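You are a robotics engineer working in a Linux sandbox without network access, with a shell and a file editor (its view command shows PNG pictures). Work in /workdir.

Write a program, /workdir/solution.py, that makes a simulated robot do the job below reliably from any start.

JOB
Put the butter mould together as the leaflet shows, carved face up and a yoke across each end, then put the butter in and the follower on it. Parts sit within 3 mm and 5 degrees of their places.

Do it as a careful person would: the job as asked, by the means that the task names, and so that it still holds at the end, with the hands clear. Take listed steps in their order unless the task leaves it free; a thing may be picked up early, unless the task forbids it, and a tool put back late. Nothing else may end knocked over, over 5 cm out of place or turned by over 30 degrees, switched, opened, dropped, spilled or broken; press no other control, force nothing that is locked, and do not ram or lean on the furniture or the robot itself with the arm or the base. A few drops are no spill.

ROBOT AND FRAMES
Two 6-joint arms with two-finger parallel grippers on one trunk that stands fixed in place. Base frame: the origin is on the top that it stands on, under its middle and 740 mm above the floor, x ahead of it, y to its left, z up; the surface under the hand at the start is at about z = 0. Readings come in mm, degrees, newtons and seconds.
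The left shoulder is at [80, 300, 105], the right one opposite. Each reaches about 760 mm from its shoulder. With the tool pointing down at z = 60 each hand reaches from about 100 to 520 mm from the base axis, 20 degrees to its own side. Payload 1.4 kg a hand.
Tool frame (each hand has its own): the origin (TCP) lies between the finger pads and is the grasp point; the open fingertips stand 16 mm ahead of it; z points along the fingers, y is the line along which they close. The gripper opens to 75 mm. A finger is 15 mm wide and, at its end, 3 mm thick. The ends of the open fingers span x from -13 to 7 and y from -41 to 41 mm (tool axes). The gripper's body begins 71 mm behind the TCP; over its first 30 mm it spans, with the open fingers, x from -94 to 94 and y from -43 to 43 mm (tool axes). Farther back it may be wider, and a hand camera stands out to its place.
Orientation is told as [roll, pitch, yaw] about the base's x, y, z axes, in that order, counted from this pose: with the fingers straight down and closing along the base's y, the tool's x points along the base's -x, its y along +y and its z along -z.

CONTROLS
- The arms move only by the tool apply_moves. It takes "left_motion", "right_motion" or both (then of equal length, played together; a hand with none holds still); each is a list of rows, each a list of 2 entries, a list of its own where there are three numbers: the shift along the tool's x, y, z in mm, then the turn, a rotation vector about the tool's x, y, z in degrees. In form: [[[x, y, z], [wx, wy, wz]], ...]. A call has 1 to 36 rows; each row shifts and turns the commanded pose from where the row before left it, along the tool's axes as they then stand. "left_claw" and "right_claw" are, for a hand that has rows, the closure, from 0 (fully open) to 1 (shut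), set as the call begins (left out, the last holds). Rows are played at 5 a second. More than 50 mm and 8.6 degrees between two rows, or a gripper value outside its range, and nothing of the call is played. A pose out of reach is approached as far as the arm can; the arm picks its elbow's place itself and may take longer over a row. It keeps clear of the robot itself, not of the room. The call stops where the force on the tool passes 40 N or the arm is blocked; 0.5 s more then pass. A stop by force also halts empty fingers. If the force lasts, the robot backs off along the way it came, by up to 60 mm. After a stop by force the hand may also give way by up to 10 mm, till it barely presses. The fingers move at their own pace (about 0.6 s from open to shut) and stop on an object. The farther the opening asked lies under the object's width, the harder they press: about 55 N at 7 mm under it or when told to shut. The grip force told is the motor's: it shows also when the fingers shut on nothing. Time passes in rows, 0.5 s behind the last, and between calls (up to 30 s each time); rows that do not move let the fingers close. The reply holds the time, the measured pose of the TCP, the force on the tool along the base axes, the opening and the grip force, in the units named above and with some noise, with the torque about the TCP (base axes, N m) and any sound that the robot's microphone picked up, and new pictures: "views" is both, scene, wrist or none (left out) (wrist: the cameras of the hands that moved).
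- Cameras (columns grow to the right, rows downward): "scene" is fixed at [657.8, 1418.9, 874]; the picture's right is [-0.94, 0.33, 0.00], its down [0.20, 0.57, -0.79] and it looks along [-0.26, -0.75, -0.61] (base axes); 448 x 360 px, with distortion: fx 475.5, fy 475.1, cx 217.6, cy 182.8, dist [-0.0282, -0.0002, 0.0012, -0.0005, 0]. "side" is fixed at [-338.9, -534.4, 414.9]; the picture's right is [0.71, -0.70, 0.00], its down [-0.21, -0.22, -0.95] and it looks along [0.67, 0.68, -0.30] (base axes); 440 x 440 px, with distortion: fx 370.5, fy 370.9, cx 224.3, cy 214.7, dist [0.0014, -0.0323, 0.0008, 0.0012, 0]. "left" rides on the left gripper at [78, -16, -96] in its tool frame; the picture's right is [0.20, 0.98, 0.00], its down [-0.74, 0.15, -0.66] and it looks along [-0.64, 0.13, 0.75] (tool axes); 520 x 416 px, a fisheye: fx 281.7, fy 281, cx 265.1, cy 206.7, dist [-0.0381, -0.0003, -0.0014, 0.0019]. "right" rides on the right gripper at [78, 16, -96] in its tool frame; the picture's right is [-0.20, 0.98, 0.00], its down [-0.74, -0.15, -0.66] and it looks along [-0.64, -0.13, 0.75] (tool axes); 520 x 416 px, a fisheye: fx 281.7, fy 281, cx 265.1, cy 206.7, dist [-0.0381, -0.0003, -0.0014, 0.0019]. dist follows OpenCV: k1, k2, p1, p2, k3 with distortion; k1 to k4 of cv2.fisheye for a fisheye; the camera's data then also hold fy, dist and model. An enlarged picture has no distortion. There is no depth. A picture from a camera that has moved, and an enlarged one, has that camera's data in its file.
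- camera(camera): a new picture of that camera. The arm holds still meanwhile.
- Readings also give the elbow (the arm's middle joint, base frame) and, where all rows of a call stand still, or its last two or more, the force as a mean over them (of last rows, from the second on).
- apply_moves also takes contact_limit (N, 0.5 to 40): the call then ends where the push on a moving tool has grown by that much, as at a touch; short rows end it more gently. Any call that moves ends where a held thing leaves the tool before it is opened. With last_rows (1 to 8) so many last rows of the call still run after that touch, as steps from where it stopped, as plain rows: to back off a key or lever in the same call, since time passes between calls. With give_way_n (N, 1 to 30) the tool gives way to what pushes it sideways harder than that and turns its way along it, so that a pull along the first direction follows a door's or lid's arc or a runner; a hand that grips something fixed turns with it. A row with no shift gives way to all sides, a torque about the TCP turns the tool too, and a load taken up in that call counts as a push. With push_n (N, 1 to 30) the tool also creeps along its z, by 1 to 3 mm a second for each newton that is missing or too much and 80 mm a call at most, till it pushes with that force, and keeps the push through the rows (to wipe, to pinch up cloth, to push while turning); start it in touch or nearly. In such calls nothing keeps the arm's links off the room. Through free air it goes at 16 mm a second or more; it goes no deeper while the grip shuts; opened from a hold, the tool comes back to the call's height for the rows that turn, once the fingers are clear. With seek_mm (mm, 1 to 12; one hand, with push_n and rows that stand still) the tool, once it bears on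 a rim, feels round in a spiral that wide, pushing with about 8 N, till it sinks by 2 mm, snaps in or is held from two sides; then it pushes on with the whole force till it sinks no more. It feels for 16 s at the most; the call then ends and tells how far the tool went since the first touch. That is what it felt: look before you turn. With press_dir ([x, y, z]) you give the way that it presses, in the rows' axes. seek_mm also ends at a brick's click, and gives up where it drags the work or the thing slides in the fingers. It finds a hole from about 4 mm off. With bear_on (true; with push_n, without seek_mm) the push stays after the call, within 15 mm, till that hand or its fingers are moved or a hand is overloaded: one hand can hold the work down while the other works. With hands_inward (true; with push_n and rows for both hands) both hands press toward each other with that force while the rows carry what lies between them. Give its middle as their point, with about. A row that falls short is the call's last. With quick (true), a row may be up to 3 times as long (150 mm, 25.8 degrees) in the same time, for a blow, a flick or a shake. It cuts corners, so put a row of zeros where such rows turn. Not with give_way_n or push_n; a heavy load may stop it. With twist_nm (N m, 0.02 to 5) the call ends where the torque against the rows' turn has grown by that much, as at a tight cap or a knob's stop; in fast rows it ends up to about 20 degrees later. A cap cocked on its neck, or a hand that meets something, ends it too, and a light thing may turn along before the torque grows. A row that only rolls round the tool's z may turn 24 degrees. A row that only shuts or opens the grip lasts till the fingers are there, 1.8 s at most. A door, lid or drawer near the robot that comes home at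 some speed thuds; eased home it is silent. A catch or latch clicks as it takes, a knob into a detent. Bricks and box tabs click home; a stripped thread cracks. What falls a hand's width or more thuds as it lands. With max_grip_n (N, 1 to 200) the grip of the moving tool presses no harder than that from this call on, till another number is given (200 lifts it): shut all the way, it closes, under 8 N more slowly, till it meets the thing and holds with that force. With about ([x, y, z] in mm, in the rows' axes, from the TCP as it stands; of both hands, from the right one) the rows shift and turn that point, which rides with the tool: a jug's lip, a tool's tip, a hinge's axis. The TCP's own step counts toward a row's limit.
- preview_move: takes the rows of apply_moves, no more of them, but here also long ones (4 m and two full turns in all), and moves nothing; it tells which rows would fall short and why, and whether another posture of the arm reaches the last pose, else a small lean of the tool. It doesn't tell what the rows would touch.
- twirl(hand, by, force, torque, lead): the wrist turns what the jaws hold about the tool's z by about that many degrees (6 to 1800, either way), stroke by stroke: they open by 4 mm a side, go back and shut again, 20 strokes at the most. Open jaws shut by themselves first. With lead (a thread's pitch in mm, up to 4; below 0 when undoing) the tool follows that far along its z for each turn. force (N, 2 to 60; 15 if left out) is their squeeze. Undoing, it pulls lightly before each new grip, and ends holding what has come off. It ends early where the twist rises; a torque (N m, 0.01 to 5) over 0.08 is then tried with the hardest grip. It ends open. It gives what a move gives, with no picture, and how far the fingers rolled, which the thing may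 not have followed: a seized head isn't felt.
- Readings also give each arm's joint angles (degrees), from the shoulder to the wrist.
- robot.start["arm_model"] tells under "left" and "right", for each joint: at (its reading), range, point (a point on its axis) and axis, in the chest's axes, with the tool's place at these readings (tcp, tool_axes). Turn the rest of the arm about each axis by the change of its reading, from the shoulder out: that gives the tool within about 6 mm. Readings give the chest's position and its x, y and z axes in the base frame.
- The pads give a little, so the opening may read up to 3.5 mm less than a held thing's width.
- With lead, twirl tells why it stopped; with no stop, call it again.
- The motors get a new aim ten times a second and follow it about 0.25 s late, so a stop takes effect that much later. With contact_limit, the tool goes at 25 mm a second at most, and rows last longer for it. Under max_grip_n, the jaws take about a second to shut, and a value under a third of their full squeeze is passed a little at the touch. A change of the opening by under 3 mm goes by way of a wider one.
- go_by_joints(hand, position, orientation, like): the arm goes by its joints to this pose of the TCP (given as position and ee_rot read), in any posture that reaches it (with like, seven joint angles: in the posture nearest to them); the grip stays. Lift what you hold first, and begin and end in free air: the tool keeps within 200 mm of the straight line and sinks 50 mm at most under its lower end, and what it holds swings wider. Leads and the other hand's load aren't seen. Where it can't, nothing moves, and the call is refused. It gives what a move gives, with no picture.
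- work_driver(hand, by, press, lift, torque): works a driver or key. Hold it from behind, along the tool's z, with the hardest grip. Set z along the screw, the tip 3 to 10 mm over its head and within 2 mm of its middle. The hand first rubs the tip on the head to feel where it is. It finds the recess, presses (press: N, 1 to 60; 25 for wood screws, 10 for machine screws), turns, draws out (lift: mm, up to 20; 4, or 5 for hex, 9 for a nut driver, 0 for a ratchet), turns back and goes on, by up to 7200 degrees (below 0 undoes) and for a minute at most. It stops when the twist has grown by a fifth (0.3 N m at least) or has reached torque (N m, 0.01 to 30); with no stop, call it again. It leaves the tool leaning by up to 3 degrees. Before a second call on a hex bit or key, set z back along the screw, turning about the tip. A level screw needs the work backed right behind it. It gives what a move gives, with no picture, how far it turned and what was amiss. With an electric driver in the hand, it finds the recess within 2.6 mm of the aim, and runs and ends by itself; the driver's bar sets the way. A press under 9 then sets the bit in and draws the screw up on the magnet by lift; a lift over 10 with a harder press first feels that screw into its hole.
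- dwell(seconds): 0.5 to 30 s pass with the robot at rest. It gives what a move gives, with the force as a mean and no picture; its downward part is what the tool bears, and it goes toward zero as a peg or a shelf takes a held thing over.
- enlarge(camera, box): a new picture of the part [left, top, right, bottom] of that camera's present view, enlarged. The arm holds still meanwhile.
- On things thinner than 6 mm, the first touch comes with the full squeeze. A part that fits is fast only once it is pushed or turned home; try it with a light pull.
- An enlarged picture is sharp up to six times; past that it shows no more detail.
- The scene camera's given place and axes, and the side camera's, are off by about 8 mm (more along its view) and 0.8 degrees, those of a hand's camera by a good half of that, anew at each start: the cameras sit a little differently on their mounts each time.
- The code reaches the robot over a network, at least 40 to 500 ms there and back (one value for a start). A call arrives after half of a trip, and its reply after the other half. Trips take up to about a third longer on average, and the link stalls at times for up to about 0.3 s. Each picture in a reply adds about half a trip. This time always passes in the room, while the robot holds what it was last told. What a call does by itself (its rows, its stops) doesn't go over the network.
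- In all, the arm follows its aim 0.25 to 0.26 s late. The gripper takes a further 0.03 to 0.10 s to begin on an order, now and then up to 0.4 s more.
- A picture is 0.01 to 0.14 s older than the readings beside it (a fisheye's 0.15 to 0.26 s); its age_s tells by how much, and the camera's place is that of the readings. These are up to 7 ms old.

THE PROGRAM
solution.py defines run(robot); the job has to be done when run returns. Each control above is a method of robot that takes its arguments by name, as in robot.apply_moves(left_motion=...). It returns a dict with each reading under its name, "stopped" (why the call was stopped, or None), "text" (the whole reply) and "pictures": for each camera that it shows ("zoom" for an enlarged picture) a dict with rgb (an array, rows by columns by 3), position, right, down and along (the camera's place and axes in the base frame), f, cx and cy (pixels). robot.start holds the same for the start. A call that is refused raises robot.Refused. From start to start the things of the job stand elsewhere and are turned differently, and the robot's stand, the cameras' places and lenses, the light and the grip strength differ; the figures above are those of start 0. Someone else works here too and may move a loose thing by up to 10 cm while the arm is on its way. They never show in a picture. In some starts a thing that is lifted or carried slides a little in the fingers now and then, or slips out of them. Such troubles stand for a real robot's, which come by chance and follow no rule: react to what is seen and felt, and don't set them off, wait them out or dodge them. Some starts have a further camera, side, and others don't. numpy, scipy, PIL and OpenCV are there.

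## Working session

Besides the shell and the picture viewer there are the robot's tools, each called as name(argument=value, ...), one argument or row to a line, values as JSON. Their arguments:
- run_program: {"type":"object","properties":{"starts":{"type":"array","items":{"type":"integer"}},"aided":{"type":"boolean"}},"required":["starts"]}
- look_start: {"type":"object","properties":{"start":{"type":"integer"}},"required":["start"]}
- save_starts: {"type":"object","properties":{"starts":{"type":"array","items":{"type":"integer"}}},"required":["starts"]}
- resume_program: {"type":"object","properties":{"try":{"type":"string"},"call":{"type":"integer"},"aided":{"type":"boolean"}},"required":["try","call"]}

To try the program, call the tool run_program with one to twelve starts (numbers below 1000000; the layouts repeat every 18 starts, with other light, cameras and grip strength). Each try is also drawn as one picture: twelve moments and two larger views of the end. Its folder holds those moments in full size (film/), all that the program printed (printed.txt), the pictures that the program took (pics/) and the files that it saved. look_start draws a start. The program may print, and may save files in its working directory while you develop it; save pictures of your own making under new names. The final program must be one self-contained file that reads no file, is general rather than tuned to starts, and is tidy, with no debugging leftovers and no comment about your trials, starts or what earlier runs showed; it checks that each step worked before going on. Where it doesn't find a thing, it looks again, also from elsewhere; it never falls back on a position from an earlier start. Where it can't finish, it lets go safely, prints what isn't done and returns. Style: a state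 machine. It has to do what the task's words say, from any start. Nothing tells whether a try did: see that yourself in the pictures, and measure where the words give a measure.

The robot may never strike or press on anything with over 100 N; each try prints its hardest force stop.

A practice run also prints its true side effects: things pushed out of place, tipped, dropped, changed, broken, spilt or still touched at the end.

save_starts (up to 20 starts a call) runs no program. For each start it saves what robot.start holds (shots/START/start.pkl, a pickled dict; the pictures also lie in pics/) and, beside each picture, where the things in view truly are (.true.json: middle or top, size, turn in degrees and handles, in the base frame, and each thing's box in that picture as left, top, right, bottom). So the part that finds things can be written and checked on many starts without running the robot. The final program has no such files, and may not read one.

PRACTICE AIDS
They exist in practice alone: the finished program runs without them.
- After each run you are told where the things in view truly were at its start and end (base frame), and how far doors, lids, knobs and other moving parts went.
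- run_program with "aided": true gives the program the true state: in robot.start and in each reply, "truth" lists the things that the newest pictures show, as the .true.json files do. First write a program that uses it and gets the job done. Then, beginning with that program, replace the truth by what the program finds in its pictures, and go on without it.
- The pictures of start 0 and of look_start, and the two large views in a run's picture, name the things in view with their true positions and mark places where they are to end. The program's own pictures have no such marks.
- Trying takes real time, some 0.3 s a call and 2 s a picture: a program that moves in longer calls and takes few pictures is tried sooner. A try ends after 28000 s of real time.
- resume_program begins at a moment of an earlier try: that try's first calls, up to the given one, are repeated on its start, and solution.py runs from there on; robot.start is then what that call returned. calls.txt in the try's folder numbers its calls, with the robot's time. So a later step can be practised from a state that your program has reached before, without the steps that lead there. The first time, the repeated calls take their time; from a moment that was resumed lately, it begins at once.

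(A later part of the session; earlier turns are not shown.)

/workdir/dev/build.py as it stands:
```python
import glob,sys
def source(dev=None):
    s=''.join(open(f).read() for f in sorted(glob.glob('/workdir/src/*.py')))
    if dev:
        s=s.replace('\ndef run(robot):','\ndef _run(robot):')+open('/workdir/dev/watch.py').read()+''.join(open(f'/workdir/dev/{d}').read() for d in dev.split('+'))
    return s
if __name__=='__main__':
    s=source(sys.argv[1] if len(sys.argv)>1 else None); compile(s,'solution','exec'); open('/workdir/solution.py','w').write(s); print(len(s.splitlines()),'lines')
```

```bash
cd /workdir; cat src/d_vision.py src/d_vision2.py
```

```text
# ---------------------------------------------------------------- pictures

RANDOM = np.random.default_rng(0)
TABLE = np.float32([118, 141, 156])     # every picture is balanced so that the blue table has this colour


def warmth_of(colours):
    return (colours[..., 0] - colours[..., 2]) / (colours.sum(-1) + 20)


class Lens:
    """A hand's fisheye. Points are in the camera's axes: right, down, along."""

    def __init__(self, data):
        self.focal, self.centre = np.float32([data["f"], data["fy"]]), np.float32([data["cx"], data["cy"]])
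        self.bend = np.float32([*data["dist"][::-1], 1])
        self.size = data["rgb"].shape[1::-1]
        colours = cv2.blur(np.float32(data["rgb"]), (7, 7)).reshape(-1, 3)
        colours = colours[colours.sum(1) > np.percentile(colours.sum(1), 45)]
        self.table = np.median(colours[warmth_of(colours) < np.percentile(warmth_of(colours), 25)], axis=0)     # the coolest thing in view

    def project(self, points):
        off_axis = np.hypot(points[..., 0], points[..., 1]) + 1e-9
        angle = np.arctan2(off_axis, points[..., 2])
        scale = angle * np.polyval(self.bend, np.minimum(angle, 1.3) ** 2) / off_axis
        return points[..., :2] * scale[..., None] * self.focal + self.centre

    def rays(self, pixels):
        offset = (pixels - self.centre) / self.focal
        angle = bent = np.linalg.norm(offset, axis=1)
        for _ in range(4):
            angle = bent / np.polyval(self.bend, angle ** 2)
        return np.column_stack([unit(offset) * np.sin(angle)[:, None], np.cos(angle)])

    def depth(self, solids, grain):
        """For each pixel, the distance to the solids; zero beyond the picture's round rim."""
        width, height = self.size[0] // grain, self.size[1] // grain
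        pixels = (np.mgrid[:width, :height].T.reshape(-1, 2) + 0.5) * grain - 0.5
        depth = np.where(np.linalg.norm(pixels - self.centre, axis=1) < 278, first_hits(solids, self.rays(pixels))[0], 0)
        return cv2.resize(depth.reshape(height, width), self.size, interpolation=cv2.INTER_NEAREST)

    def clear_view(self, solids):
        """For each pixel, how many pixels it lies from the rim of the picture and from these solids."""
        return cv2.distanceTransform(np.pad(np.uint8(self.depth(solids, 4) == np.inf), 1), cv2.DIST_L2, 3)[1:-1, 1:-1]


def lookup(layer, pixels):
    """The layer's values at a two-dimensional array of pixels; zero outside."""
    return cv2.remap(layer, np.asarray(pixels, np.float32), None, cv2.INTER_LINEAR)


@dataclass
class Fit:
    pose: np.ndarray
    information: np.ndarray     # of a twist of that pose, from the edges alone
    pull: np.ndarray            # what the edges still ask for at that pose
    quality: float              # the share of the visible creases that the picture shows


class Picture:
    """Fits solid models to the edges in one picture of a hand's camera."""

    def __init__(self, rgb, lens, clear):
        self.lens, self.clear = lens, clear
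        sharp, soft = (cv2.GaussianBlur(np.float32(rgb), (0, 0), blur) for blur in (0.7, 1.06))
        table = (warmth_of(soft * TABLE / lens.table) < -0.035) & (clear > 3)
        gain = TABLE / (np.median(soft[table], axis=0) if table.sum() > 2000 else lens.table)
        self.image, soft = gain * sharp, gain * soft
        self.slopes = [cv2.Sobel(self.image, cv2.CV_32F, *order, ksize=3, scale=1 / 8) for order in ((1, 0), (0, 1))]
        self.darkness = 0.25 * np.log(110 / (soft.mean(2) + 10))
        self.warmth, self.hue = warmth_of(soft), np.log((soft + 6) / (TABLE + 6)) @ np.float32([1, -2, 1])
        self.pale = np.float32((np.abs(self.warmth) < 0.04) & (self.darkness < 0))

    def at(self, layer, points):
        return lookup(layer, self.lens.project(points)[None])[0] if len(points) else np.zeros(0)

    def shows(self, points):
        return self.at(self.clear, points) > 3

    def colour(self, shape, T, others):
        """Where the shape would be: the share of the picture that is warm, and its hue."""
        points = apply(T, shape.points[::3] - 4 * shape.normals[::3])
        points = points[self.shows(points)]
        points = points[first_hits([(shape, T), *others], unit(points))[1] == 0]
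        return (np.mean(self.at(self.warmth, points) > 0), np.median(self.at(self.hue, points))) if len(points) > 5 else (0, 0)

    def knob(self, kind, T):
        """1 where the knob of such a thing shows, -1 where it is missing, 0 where there is none to be seen."""
        knob = apply(T, [kind.knob * Z])
        if kind.knob and self.shows(knob)[0] and first_hits([(kind.shape, T)], unit(knob))[0][0] > np.linalg.norm(knob) - 18:
            return 1 if self.at(self.hue, knob)[0] > 0.07 else -1
        return 0

    def resembles(self, kind, shape, T, others):
        warm, hue = self.colour(shape, T, others)
        return warm > 0.8 and kind.hues[0] < hue < kind.hues[1]

    def creases_in_view(self, shape, T, others, most):
        """Pixels on visible creases, their normals, how a twist moves them, and on which side the background lies."""
        points = apply(T, shape.points)
        chosen = RANDOM.permutation(np.flatnonzero(self.shows(points)))[:2 * most]
        solids = [(shape, T), *others]
        chosen = chosen[first_hits(solids, unit(points[chosen]))[0] > np.linalg.norm(points[chosen], axis=1) - 0.6][:most]
        points = points[chosen]
        pixels = self.lens.project(points)
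        along = unit(self.lens.project(points + 0.1 * shape.tangents[chosen] @ T[:3, :3].T) - pixels)
        normals = along[:, ::-1] * (-1, 1)
        shifts = np.einsum("kij,ij->ik", self.lens.project(points + 0.01 * T[:3, :3].T[:, None]) - pixels, normals) * 100
        behind, ahead = (first_hits(solids, self.lens.rays(pixels + step * normals))[1] < 0 for step in (-1.5, 1.5))
        return pixels, normals, np.hstack([shifts, np.cross(shape.points[chosen], shifts)]), 1 * behind - 1 * ahead

    def _edges_across(self, pixels, normals, outline, offsets, cue):
        """Along each normal: the edge strength, and how well an edge there would suit. The cue is high on the thing."""
        across, along = normals[:, None], normals[:, None, ::-1] * (-1, 1)
        line = pixels[:, None] + across * offsets[:, None]
        slope = np.stack([sum(lookup(s, line + step * along) for step in (-1.5, 0, 1.5)) / 3 for s in self.slopes], -1)
        strength, aslant = (np.linalg.norm((slope * way[:, :, None]).sum(3), axis=2) for way in (across, along))
        contrast = np.maximum(strength - aslant, 0) / (lookup(self.image, line).mean(2) + 30)
        rise = (lookup(cue, line + 2.5 * across) - lookup(cue, line - 2.5 * across)) * outline[:, None]
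        suits = np.where(outline[:, None], np.clip(rise / 0.12, 0, 1), 0.6 * np.clip(lookup(cue, line) / 0.05, 0, 1))
        return strength, suits * contrast ** 2 / (contrast ** 2 + 0.04 ** 2)

    def _search(self, shape, T, covariance, others, cue):
        """The best pose within the covariance, by rounds of ever narrower random draws."""
        pixels, normals, J, outline = self.creases_in_view(shape, T, others, 250)
        if len(pixels) < 20:
            return T
        reach = int(min(70, 3 * np.sqrt(((J @ covariance) * J).sum(1).max()) + 3))
        suits = self._edges_across(pixels, normals, outline, np.arange(-reach, reach + 1.0), cue)[1]
        mean, scatter, stiffness = np.zeros(6), covariance, np.linalg.inv(covariance)
        for _ in range(9):
            blur = 0.35 * np.sqrt(((J @ scatter) * J).sum(1).mean())
            if blur < 0.15:
                break
            layer = cv2.GaussianBlur(maximum_filter1d(suits, 2 * int(blur / 2) + 1, axis=1), (0, 1), max(0.7 * blur, 0.4))
            draws = RANDOM.multivariate_normal(mean, scatter, 1200, check_valid="ignore")
            columns = np.clip(np.rint(draws @ J.T) + reach, 0, 2 * reach).astype(int)
            score = 100 * layer[np.arange(len(J)), columns].mean(1) - 0.25 * ((draws @ stiffness) * draws).sum(1)
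            best = draws[np.argsort(-score)[:50]]
            mean, scatter = best.mean(0), 1.2 * np.cov(best.T) + 0.1 * scatter
        return T @ from_twist(mean)

    def fit(self, shape, expected, covariance, others=(), dark=False):
        """The pose of a wooden, yellow or dark thing near the expected one; None if too little of it is in view."""
        cue = self.darkness if dark else self.warmth
        T = self._search(shape, expected, covariance, others, cue)
        T = self._search(shape, T, covariance / 9, others, cue)
        stiffness, offsets = np.linalg.inv(covariance), np.arange(-6, 6.1, 0.5)
        for width in (2.5, 1.5, 1.0):
            pixels, normals, J, outline = self.creases_in_view(shape, T, others, 500)
            if len(pixels) < 20:
                return None
            strength, suits = self._edges_across(pixels, normals, outline, offsets, cue)
            before, at, after = strength[:, :-2], strength[:, 1:-1], strength[:, 2:]
            peaks = ((at > before) & (at >= after)) * suits[:, 1:-1]
            places = offsets[1:-1] + 0.5 * np.clip(0.5 * (before - after) / (before - 2 * at + after - 1e-6), -0.5, 0.5)
            step, drift, rows = np.zeros(6), to_twist(inverse(expected) @ T), np.arange(len(J))
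            for _ in range(5):
                weights = peaks * np.exp(-0.5 * ((places - (J @ step)[:, None]) / width) ** 2)
                best = weights.argmax(1)
                weight, found = weights[rows, best], places[rows, best]
                information, pull = (J.T * weight) @ J / 2, J.T @ (weight * found) / 2
                step = np.linalg.solve(information + stiffness, pull - stiffness @ drift)
            T = T @ from_twist(step)
        share = 2 / (2 + len(J) / 30)       # the points of one edge err together
        return Fit(T, share * information, share * (pull - information @ step), (weight > 0.2).mean())


class Overhead:
    """A picture cast onto the table plane: 1 on warm things, 0 on the blue table, a half where it tells nothing."""

    CELL, HALF = 2, 260

    def __init__(self, picture, camera, explained):
        self.camera, self.eye = camera, camera[:3, 3]
        self.places = (np.mgrid[:2 * self.HALF, :2 * self.HALF].T - self.HALF) * self.CELL + self.eye[:2]
        pixels = picture.lens.project(apply(inverse(camera), np.pad(self.places, ((0, 0), (0, 0), (0, 1)))))
        warmth = lookup(picture.warmth, pixels)
        self.seen = lookup(picture.clear, pixels) > 2
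        self.table = self.seen & (warmth < -0.045)
        top = np.zeros(self.seen.shape, np.uint8)
        blue = cv2.findNonZero(cv2.erode(self.table.astype(np.uint8), np.ones((9, 9))))
        if blue is not None:
            cv2.fillConvexPoly(top, cv2.convexHull(blue), 1)
        self.top = top > 0
        telling = self.seen & (cv2.dilate(top, np.ones((25, 25))) > 0) & (lookup(picture.lens.clear_view(explained), pixels) > 0)
        self.layer = cv2.GaussianBlur(np.where(telling, np.clip((warmth + 0.035) / 0.1, 0, 1), 0.5), (0, 0), 0.7)

    def _under(self, spots, points):
        """The layer behind each point of a thing set down at each (x, y, yaw)."""
        x, y, yaw = spots.astype(np.float32).T[:, :, None]
        stretch = np.float32(self.eye[2] / (self.eye[2] - points[:, 2]) / self.CELL)
        u, v = np.float32(points[:, :2].T)
        column = (x - np.float32(self.eye[0]) + np.cos(yaw) * u - np.sin(yaw) * v) * stretch
        row = (y - np.float32(self.eye[1]) + np.sin(yaw) * u + np.cos(yaw) * v) * stretch
        return self.layer[tuple(np.clip(i + self.HALF + 0.5, 0, 2 * self.HALF - 1).astype(np.int32) for i in (row, column))]

    def spot(self, shape):
        """Poses, standing on the table, in which the shape's outline suits the picture; the best first."""
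        creases = shape.creases[RANDOM.permutation(len(shape.creases))[:160]]
        inner, outer = (creases[:, 0] + step * creases[:, 2] for step in (-4, 5))
        near = cv2.dilate((self.layer > 0.8).astype(np.uint8), np.ones((21, 21)))[::2, ::2] > 0
        near &= self.top[::2, ::2]
        places = (self.places[::2, ::2][near] - self.eye[:2]) * (1 - shape.middle[2] / self.eye[2]) + self.eye[:2]
        spots = np.column_stack([np.repeat(places, 48, axis=0), RANDOM.uniform(0, 2 * np.pi, 48 * len(places))])
        for count, least in ((3, 0.6), (14, 0.75)):
            spots = spots[self._under(spots, inner[:count]).mean(1) > least]
        spots = spots[RANDOM.permutation(len(spots))[:20000]]
        for jitter in (3, 1.5, 0):
            score = 1.5 * self._under(spots, inner).mean(1) - self._under(spots, outer).mean(1)
            spots = spots[np.argsort(-score)[:300]]
            spots = spots[np.sort(np.unique(np.round(spots / (12, 12, 0.3)), axis=0, return_index=True)[1])][:40]
            if jitter:
                spots = np.repeat(spots, 40, axis=0)
                spots += RANDOM.normal(0, jitter, spots.shape) * (1, 1, 1.5 / shape.radius)
        rated = []
        for x, y, yaw in spots[:25]:
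            T, here = flat(x, y, 0, yaw / DEG), np.array([[x, y, yaw]])
            beside = outer[first_hits([(shape, pose(-self.eye) @ T)], unit(apply(T, outer) - self.eye))[1] < 0]
            covered, free = self._under(here, inner).mean(), 1 - self._under(here, beside).sum() / max(len(beside), 1)
            if covered > 0.8 and free > 0.68:
                rated.append((covered + free, T))
        return [T for _, T in sorted(rated, key=lambda entry: -entry[0])]


class Tabletop:
    """Where the bare table has been seen, and how near the pale leaflet stands behind the work."""

    XS, YS, BACK = np.arange(100, 660, 10), np.arange(-800, 1000, 15), 490

    def __init__(self):
        self.cells = box(self.XS, self.YS, (0,))
        self.votes = np.full(len(self.cells), -1e-9)
        self.limit = np.full(len(self.YS), self.BACK)

    def learn(self, picture, camera, explained):
        points = apply(inverse(camera), self.cells)
        weight = picture.shows(points) * (300 / np.linalg.norm(points, axis=1)) ** 4
        warmth, hidden = picture.at(picture.warmth, points), first_hits(explained, unit(points))[1] >= 0
        self.votes += weight * (0.001 + ~hidden * ((warmth < -0.045) - picture.at(picture.pale, points)))
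        blocked = (self.votes.reshape(len(self.XS), -1) < 0) & (self.XS[:, None] >= self.BACK)
        blocked = np.vstack([blocked[:-1] & blocked[1:], np.ones(len(self.YS), bool)])
        self.limit = -maximum_filter1d(5 - self.XS[blocked.argmax(0)], 5)

    def bare(self, place, radius):
        return (self.votes[np.linalg.norm(self.cells - place, axis=1) < radius] > 0.05).all()

    def gap(self, points):
        """The room in front of the leaflet, which leans back."""
        return (np.interp(points[:, 1], self.YS, self.limit) + 0.3 * points[:, 2] - points[:, 0]).min() - 8


# ---------------------------------------------------------------- finding a part that lies anyhow

class Clues:
    """What one picture shows beyond the known solids: patches that are warm or hide their creases, and edges by direction."""

    WAYS = np.array([(np.cos(a), np.sin(a)) for a in np.arange(8) * np.pi / 8], np.float32)

    def __init__(self, picture, camera, solids):
        self.picture, self.lens, self.camera, self.view = picture, picture.lens, camera, inverse(camera)
        self.solids = [(shape, self.view @ T) for shape, T in solids]
        depth, clear = self.lens.depth(self.solids, 2), picture.clear > 2
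        self.depth = np.float32(clear * cv2.dilate(np.minimum(depth, 2000), np.ones((5, 5))))
        creases = [picture.creases_in_view(*solid, self.solids, 4000) for solid in self.solids]
        self.edges, expected, missed = [], 0, 0
        for c, s in self.WAYS:
            known = np.zeros(depth.shape, np.float32)
            for pixels, normals, *_ in creases:
                known.flat[self._index(pixels[np.abs(normals @ (c, s)) > 0.85])] = 1
            across, along = (np.linalg.norm(a * picture.slopes[0] + b * picture.slopes[1], axis=2) for a, b in ((c, s), (-s, c)))
            contrast = np.maximum(across - 1.5 * along, 0) / (picture.image.mean(2) + 30)
            edges = contrast ** 2 / (contrast ** 2 + 0.045 ** 2)
            self.edges.append(edges * (1 - 0.7 * cv2.dilate(known, np.ones((7, 7)))))
            expected, missed = expected + known, missed + known * (cv2.dilate(edges, np.ones((3, 3))) < 0.2)
        hidden = cv2.GaussianBlur(np.float32(2 * missed - 0.8 * expected), (0, 0), 4) / (cv2.GaussianBlur(expected, (0, 0), 4) + 0.04)
        warm = np.where(picture.pale, -1, np.clip(picture.warmth / 0.05 + 0.3, -1, 1)) * clear
        self.warm = np.float32(np.where(cv2.dilate(np.uint8(depth < np.inf), np.ones((7, 7))), np.minimum(warm, hidden.clip(-0.2)), warm))

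    def _index(self, pixels):
        """Where the pixels lie in a flattened layer."""
        column, row = (np.clip(pixels[..., i] + 0.5, 0, self.lens.size[i] - 1).astype(np.int32) for i in (0, 1))
        return row * self.lens.size[0] + column

    def _carry(self, poses, vectors, shift=1):
        T = np.float32(self.view @ poses)
        return np.float32(vectors) @ T[:, :3, :3].transpose(0, 2, 1) + shift * T[:, None, :3, 3]

    def warm_at(self, points):
        return self.warm.ravel()[self._index(self.lens.project(apply(self.view, points)))]

    def rate(self, poses, creases, inner, blur):
        """How well a part's creases and inner points suit the picture in each pose, allowing for so many pixels."""
        size = 2 * int(blur) + 1
        edges = np.stack([cv2.GaussianBlur(cv2.dilate(layer, np.ones((size, size))), (0, 0), 0.7 * blur) for layer in self.edges])
        points, tangents, outward = (self._carry(poses, creases[:, i], i == 0) for i in range(3))
        distance, pixels, sideways = np.linalg.norm(points, axis=2), self.lens.project(points), unit(np.cross(points, tangents))
        normals = sideways[..., :2] - points[..., :2] * (sideways[..., 2] / (distance + points[..., 2]))[..., None]
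        lean, facing = np.einsum("ijk,ijk->ij", sideways, outward), np.einsum("ijk,ijk->ij", points, outward) < 0
        step, outline = normals * (np.sign(lean) * (2.5 + blur))[..., None], np.abs(lean) > 0.7
        here, beside, within = (self._index(pixels + share * step) for share in (0, 1, -0.6))
        way = np.rint(np.arctan2(normals[..., 1], normals[..., 0]) * 8 / np.pi).astype(np.int32) % 8
        warm = self.warm.ravel()
        patch = np.where(outline, 0.5 * (warm[within] - np.maximum(warm[beside], 0)), 0.15 * warm[here])
        shown = (outline | facing) & (distance < self.depth.ravel()[here] + 3)
        area = warm[self._index(self.lens.project(self._carry(poses, inner)))].mean(1)
        return ((edges.reshape(8, -1)[way, here] - 0.3 + patch) * shown).mean(1) + 0.25 * area

    def judge(self, kind, T):
        """A close fit near the pose, the share of the creases in view, and by how much they and a knob speak for it."""
        fit = self.picture.fit(kind.shape, self.view @ T, spread(2.5, 2.5), self.solids)
        if fit is None:
            return None, 0, 0
        shown = len(self.picture.creases_in_view(kind.shape, fit.pose, self.solids, 4000)[0]) / len(kind.shape.points)
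        return fit, shown, shown * (2 * fit.quality - 1) + 0.3 * self.picture.knob(kind, fit.pose)


def poses_from(rotations, pivot, shifts):
    """Poses that turn about the pivot and then shift."""
    poses = np.tile(np.eye(4), (len(rotations), 1, 1))
    poses[:, :3, :3], poses[:, :3, 3] = rotations, pivot - rotations @ pivot + shifts
    return poses


def lowest(shape, poses):
    return (poses[:, 2, :3] @ shape.corners.T + poses[:, 2, 3:]).min(1)


class Relief:
    """How high the known solids stand over the table around a place."""

    CELL, HALF = 2, 200

    def __init__(self, solids, place):
        self.corner, eye = np.float32(place[:2] - self.CELL * self.HALF), np.append(place[:2], 20000)
        self.cells = box(*(start + self.CELL * np.arange(2 * self.HALF) for start in self.corner), (0,))
        rays = unit(self.cells - eye)
        depth = first_hits([(shape, pose(-eye) @ T) for shape, T in solids], rays)[0]
        heights = np.float32(np.maximum(eye[2] + depth * rays[:, 2], 0)).reshape(2 * self.HALF, -1)
        self.heights = cv2.erode(heights, np.ones((3, 3))).ravel()

    def gaps(self, poses, points):
        """How high each point is above what lies under it, in each pose."""
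        poses = np.float32(poses)
        x, y, z = (poses[:, :3, :3] @ np.float32(points.T) + poses[:, :3, 3:]).transpose(1, 0, 2)
        row, column = (np.clip((at - start) / self.CELL + 0.5, 0, 2 * self.HALF - 1).astype(np.int32) for at, start in zip((x, y), self.corner))
        return z - self.heights[row * 2 * self.HALF + column]

    def tumble(self, shape, poses):
        """Lowers the shape from each pose and lets it tip about what it touches, its middle staying over the same spot."""
        points, half = shape.hull_points, (shape.high - shape.low) / 2
        best, least = poses.copy(), np.full(len(poses), np.inf)
        for step in (14, 12, 10, 8, 6, 5, 4, 3, 2, 1.5, 1, 0.7, 0):
            gaps = self.gaps(poses, points)
            poses[:, 2, 3] -= gaps.min(1)
            height = poses[:, 2, :3] @ shape.middle + poses[:, 2, 3]
            best[height < least], least = poses[height < least], np.minimum(least, height)
            lever = np.cross(points[gaps.argmin(1)] - shape.middle, poses[:, 2, :3])
            spin = lever / (half @ half - half ** 2)
            spin *= step / (np.sqrt((spin * lever).sum(1, keepdims=True)) + 0.1)
            poses = poses @ poses_from(rot(spin), shape.middle, 0)
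        return best


def turned_over(shape, poses):
    """Each pose, and the same with the shape turned by half about each of its axes."""
    return (poses[:, None] @ poses_from(rot(np.pi * np.array([0 * X, X, Y, Z])), shape.points.mean(0), 0)).reshape(-1, 4, 4)


def distinct(shape, poses, apart, most):
    """The first of the poses in which the shape's box stands so many mm from where it does in the others."""
    corners = np.float32(poses[:, :3, :3] @ box(*zip(shape.low, shape.high)).T + poses[:, :3, 3:]).transpose(0, 2, 1)
    left, chosen = np.arange(len(poses)), []
    while len(left) and len(chosen) < most:
        chosen.append(left[0])
        left = left[np.linalg.norm(corners[left, :, None] - corners[left[0]], axis=3).min(2).mean(1) > apart]
    return poses[chosen]


def inner_points(shape):
    points = RANDOM.uniform(shape.low, shape.high, (600, 3))
    return points[shape.distance(points) < -2]


def guess_poses(kind, views, relief, last, reach, back):
    """Poses in which a part that fell from the last one suits all the views, the best first: many are drawn, the better varied."""
    shape, count = kind.shape, 20000
    half, inner = (shape.high - shape.low) / 2, inner_points(shape)
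    points = relief.cells + np.outer(relief.heights + half.min(), Z)
    warm, distance = np.array([view.warm_at(points) for view in views]), np.linalg.norm(points[:, :2] - last[:2, 3], axis=1)
    weights = (warm.min(0) > -0.5) * (points[:, 0] < back) * (1 + 6 * warm.mean(0).clip(0)) / (1 + (distance / reach) ** 4) + 1e-12
    spots = relief.cells[RANDOM.choice(len(weights), count, p=weights / weights.sum())]
    faces = rot(np.pi / 2 * np.array([0 * X, 2 * X, X, -X, Y, -Y]))
    odds = 1 / half[[2, 2, 1, 1, 0, 0]] ** 2 + np.eye(6)[0] / half.min() ** 2 / 2
    headings = yaw_of(last) * DEG + RANDOM.normal(0, 1, count) * RANDOM.choice((0.3, 3), count) + np.pi * RANDOM.integers(2, size=count)
    turns = rot(np.outer(headings, Z)) @ faces[RANDOM.choice(6, count, p=odds / odds.sum())]
    poses = relief.tumble(shape, poses_from(turns, shape.middle, spots - shape.middle))
    for blur, count, kept in ((6, 40, 75), (5, 50, 50), (4, 60, 30), (3, 80, 20), (2, 100, 12), (1.5, 120, 8), (1, 160, 6)):
        creases, middles = shape.creases[RANDOM.permutation(len(shape.creases))[:count]], poses[:, :3, :3] @ shape.middle + poses[:, :3, 3]
        score = sum(view.rate(poses, creases, inner[:count // 2], blur) for view in views)
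        score -= 0.02 * np.abs(relief.gaps(poses, shape.hull_points).min(1)).clip(1 + blur / 2, 12)
        score -= 0.06 * np.linalg.norm(middles[:, :2] - last[:2, 3], axis=1) / reach + 0.05 * (middles[:, 0] - back).clip(0)
        ranked = poses[np.argsort(-score)[:3300]]
        varied = distinct(shape, ranked, 20, kept)
        best = np.vstack([varied, distinct(shape, ranked, 4 + blur, kept)])
        poses = np.repeat(turned_over(shape, best), 400 // kept, axis=0)
        jitter = RANDOM.normal(0, 0.6 * blur, (len(poses), 6)) * RANDOM.random((len(poses), 1)) ** 0.5
        poses = np.vstack([best, poses @ poses_from(rot(jitter[:, 3:] / np.sqrt(half @ half - half ** 2)), shape.middle, jitter[:, :3])])
    return varied


def locate(kind, views, last, reach, back, hints, least):
    """A pose for a fallen part of this kind that the views bear out with the least quality, and its fit in each; or None."""
    shape, relief = kind.shape, Relief([(shape, views[0].camera @ T) for shape, T in views[0].solids], last[:3, 3])

    def plausible(T):
        points = apply(T, shape.hull_points)
        room = min(points[:, 2].min(), gap_to(views[0].solids, apply(views[0].view, points)))
        hues = [hue for warm, hue in (view.picture.colour(shape, view.view @ T, view.solids) for view in views) if warm > 0.7]
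        return -10 < room < 16 and len(hues) > 1 and kind.hues[0] - 0.05 < np.median(hues) < kind.hues[1] + 0.05

    def verdict(T):
        fits, shown, support = zip(*(view.judge(kind, T) for view in views))
        quality = sum(share * fit.quality for share, fit in zip(shown, fits) if fit) / (sum(shown) + 0.05)
        rating = sum(view.rate(T[None], shape.creases, inner_points(shape), 3)[0] for view in views)
        return sum(support) + 0.5 * rating, quality * (sum(share > 0.15 for share in shown) > 1), T, fits

    verdicts = [verdict(T) for T in [*guess_poses(kind, views, relief, last, reach, back), *hints] if plausible(T)]
    for _, _, T, _ in sorted(verdicts, key=lambda entry: -entry[1])[:2]:
        verdicts += map(verdict, filter(plausible, turned_over(shape, T[None])[1:] if not kind.reversible else []))
    _, _, T, fits = max((entry for entry in verdicts if entry[1] > least), key=lambda entry: entry[0], default=[None] * 4)
    if fits and kind.reversible and T[2, 2] < 0:
        _, _, T, fits = verdict(turned_over(shape, T[None])[1])
    return fits and (T, fits)
```

```bash
cd /workdir; for i in $(seq 1 40); do pgrep -f mock2.py >/dev/null || break; sleep 5; done; grep -v "gap\|view ok" /tmp/mock21.txt | uniq -c | tail -25 | cut -c1-160
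```

```text
      6 insert: the side board is not in its seat yet
      6 insert: the end board is not in its seat yet
      2 insert: the follower is not in its seat yet
      1 The mould is together, with the butter and the follower in it.
      1 real 18 s cpu 18 s calls 605 pics 4
      1 7 sim time 1265 pics 123
```

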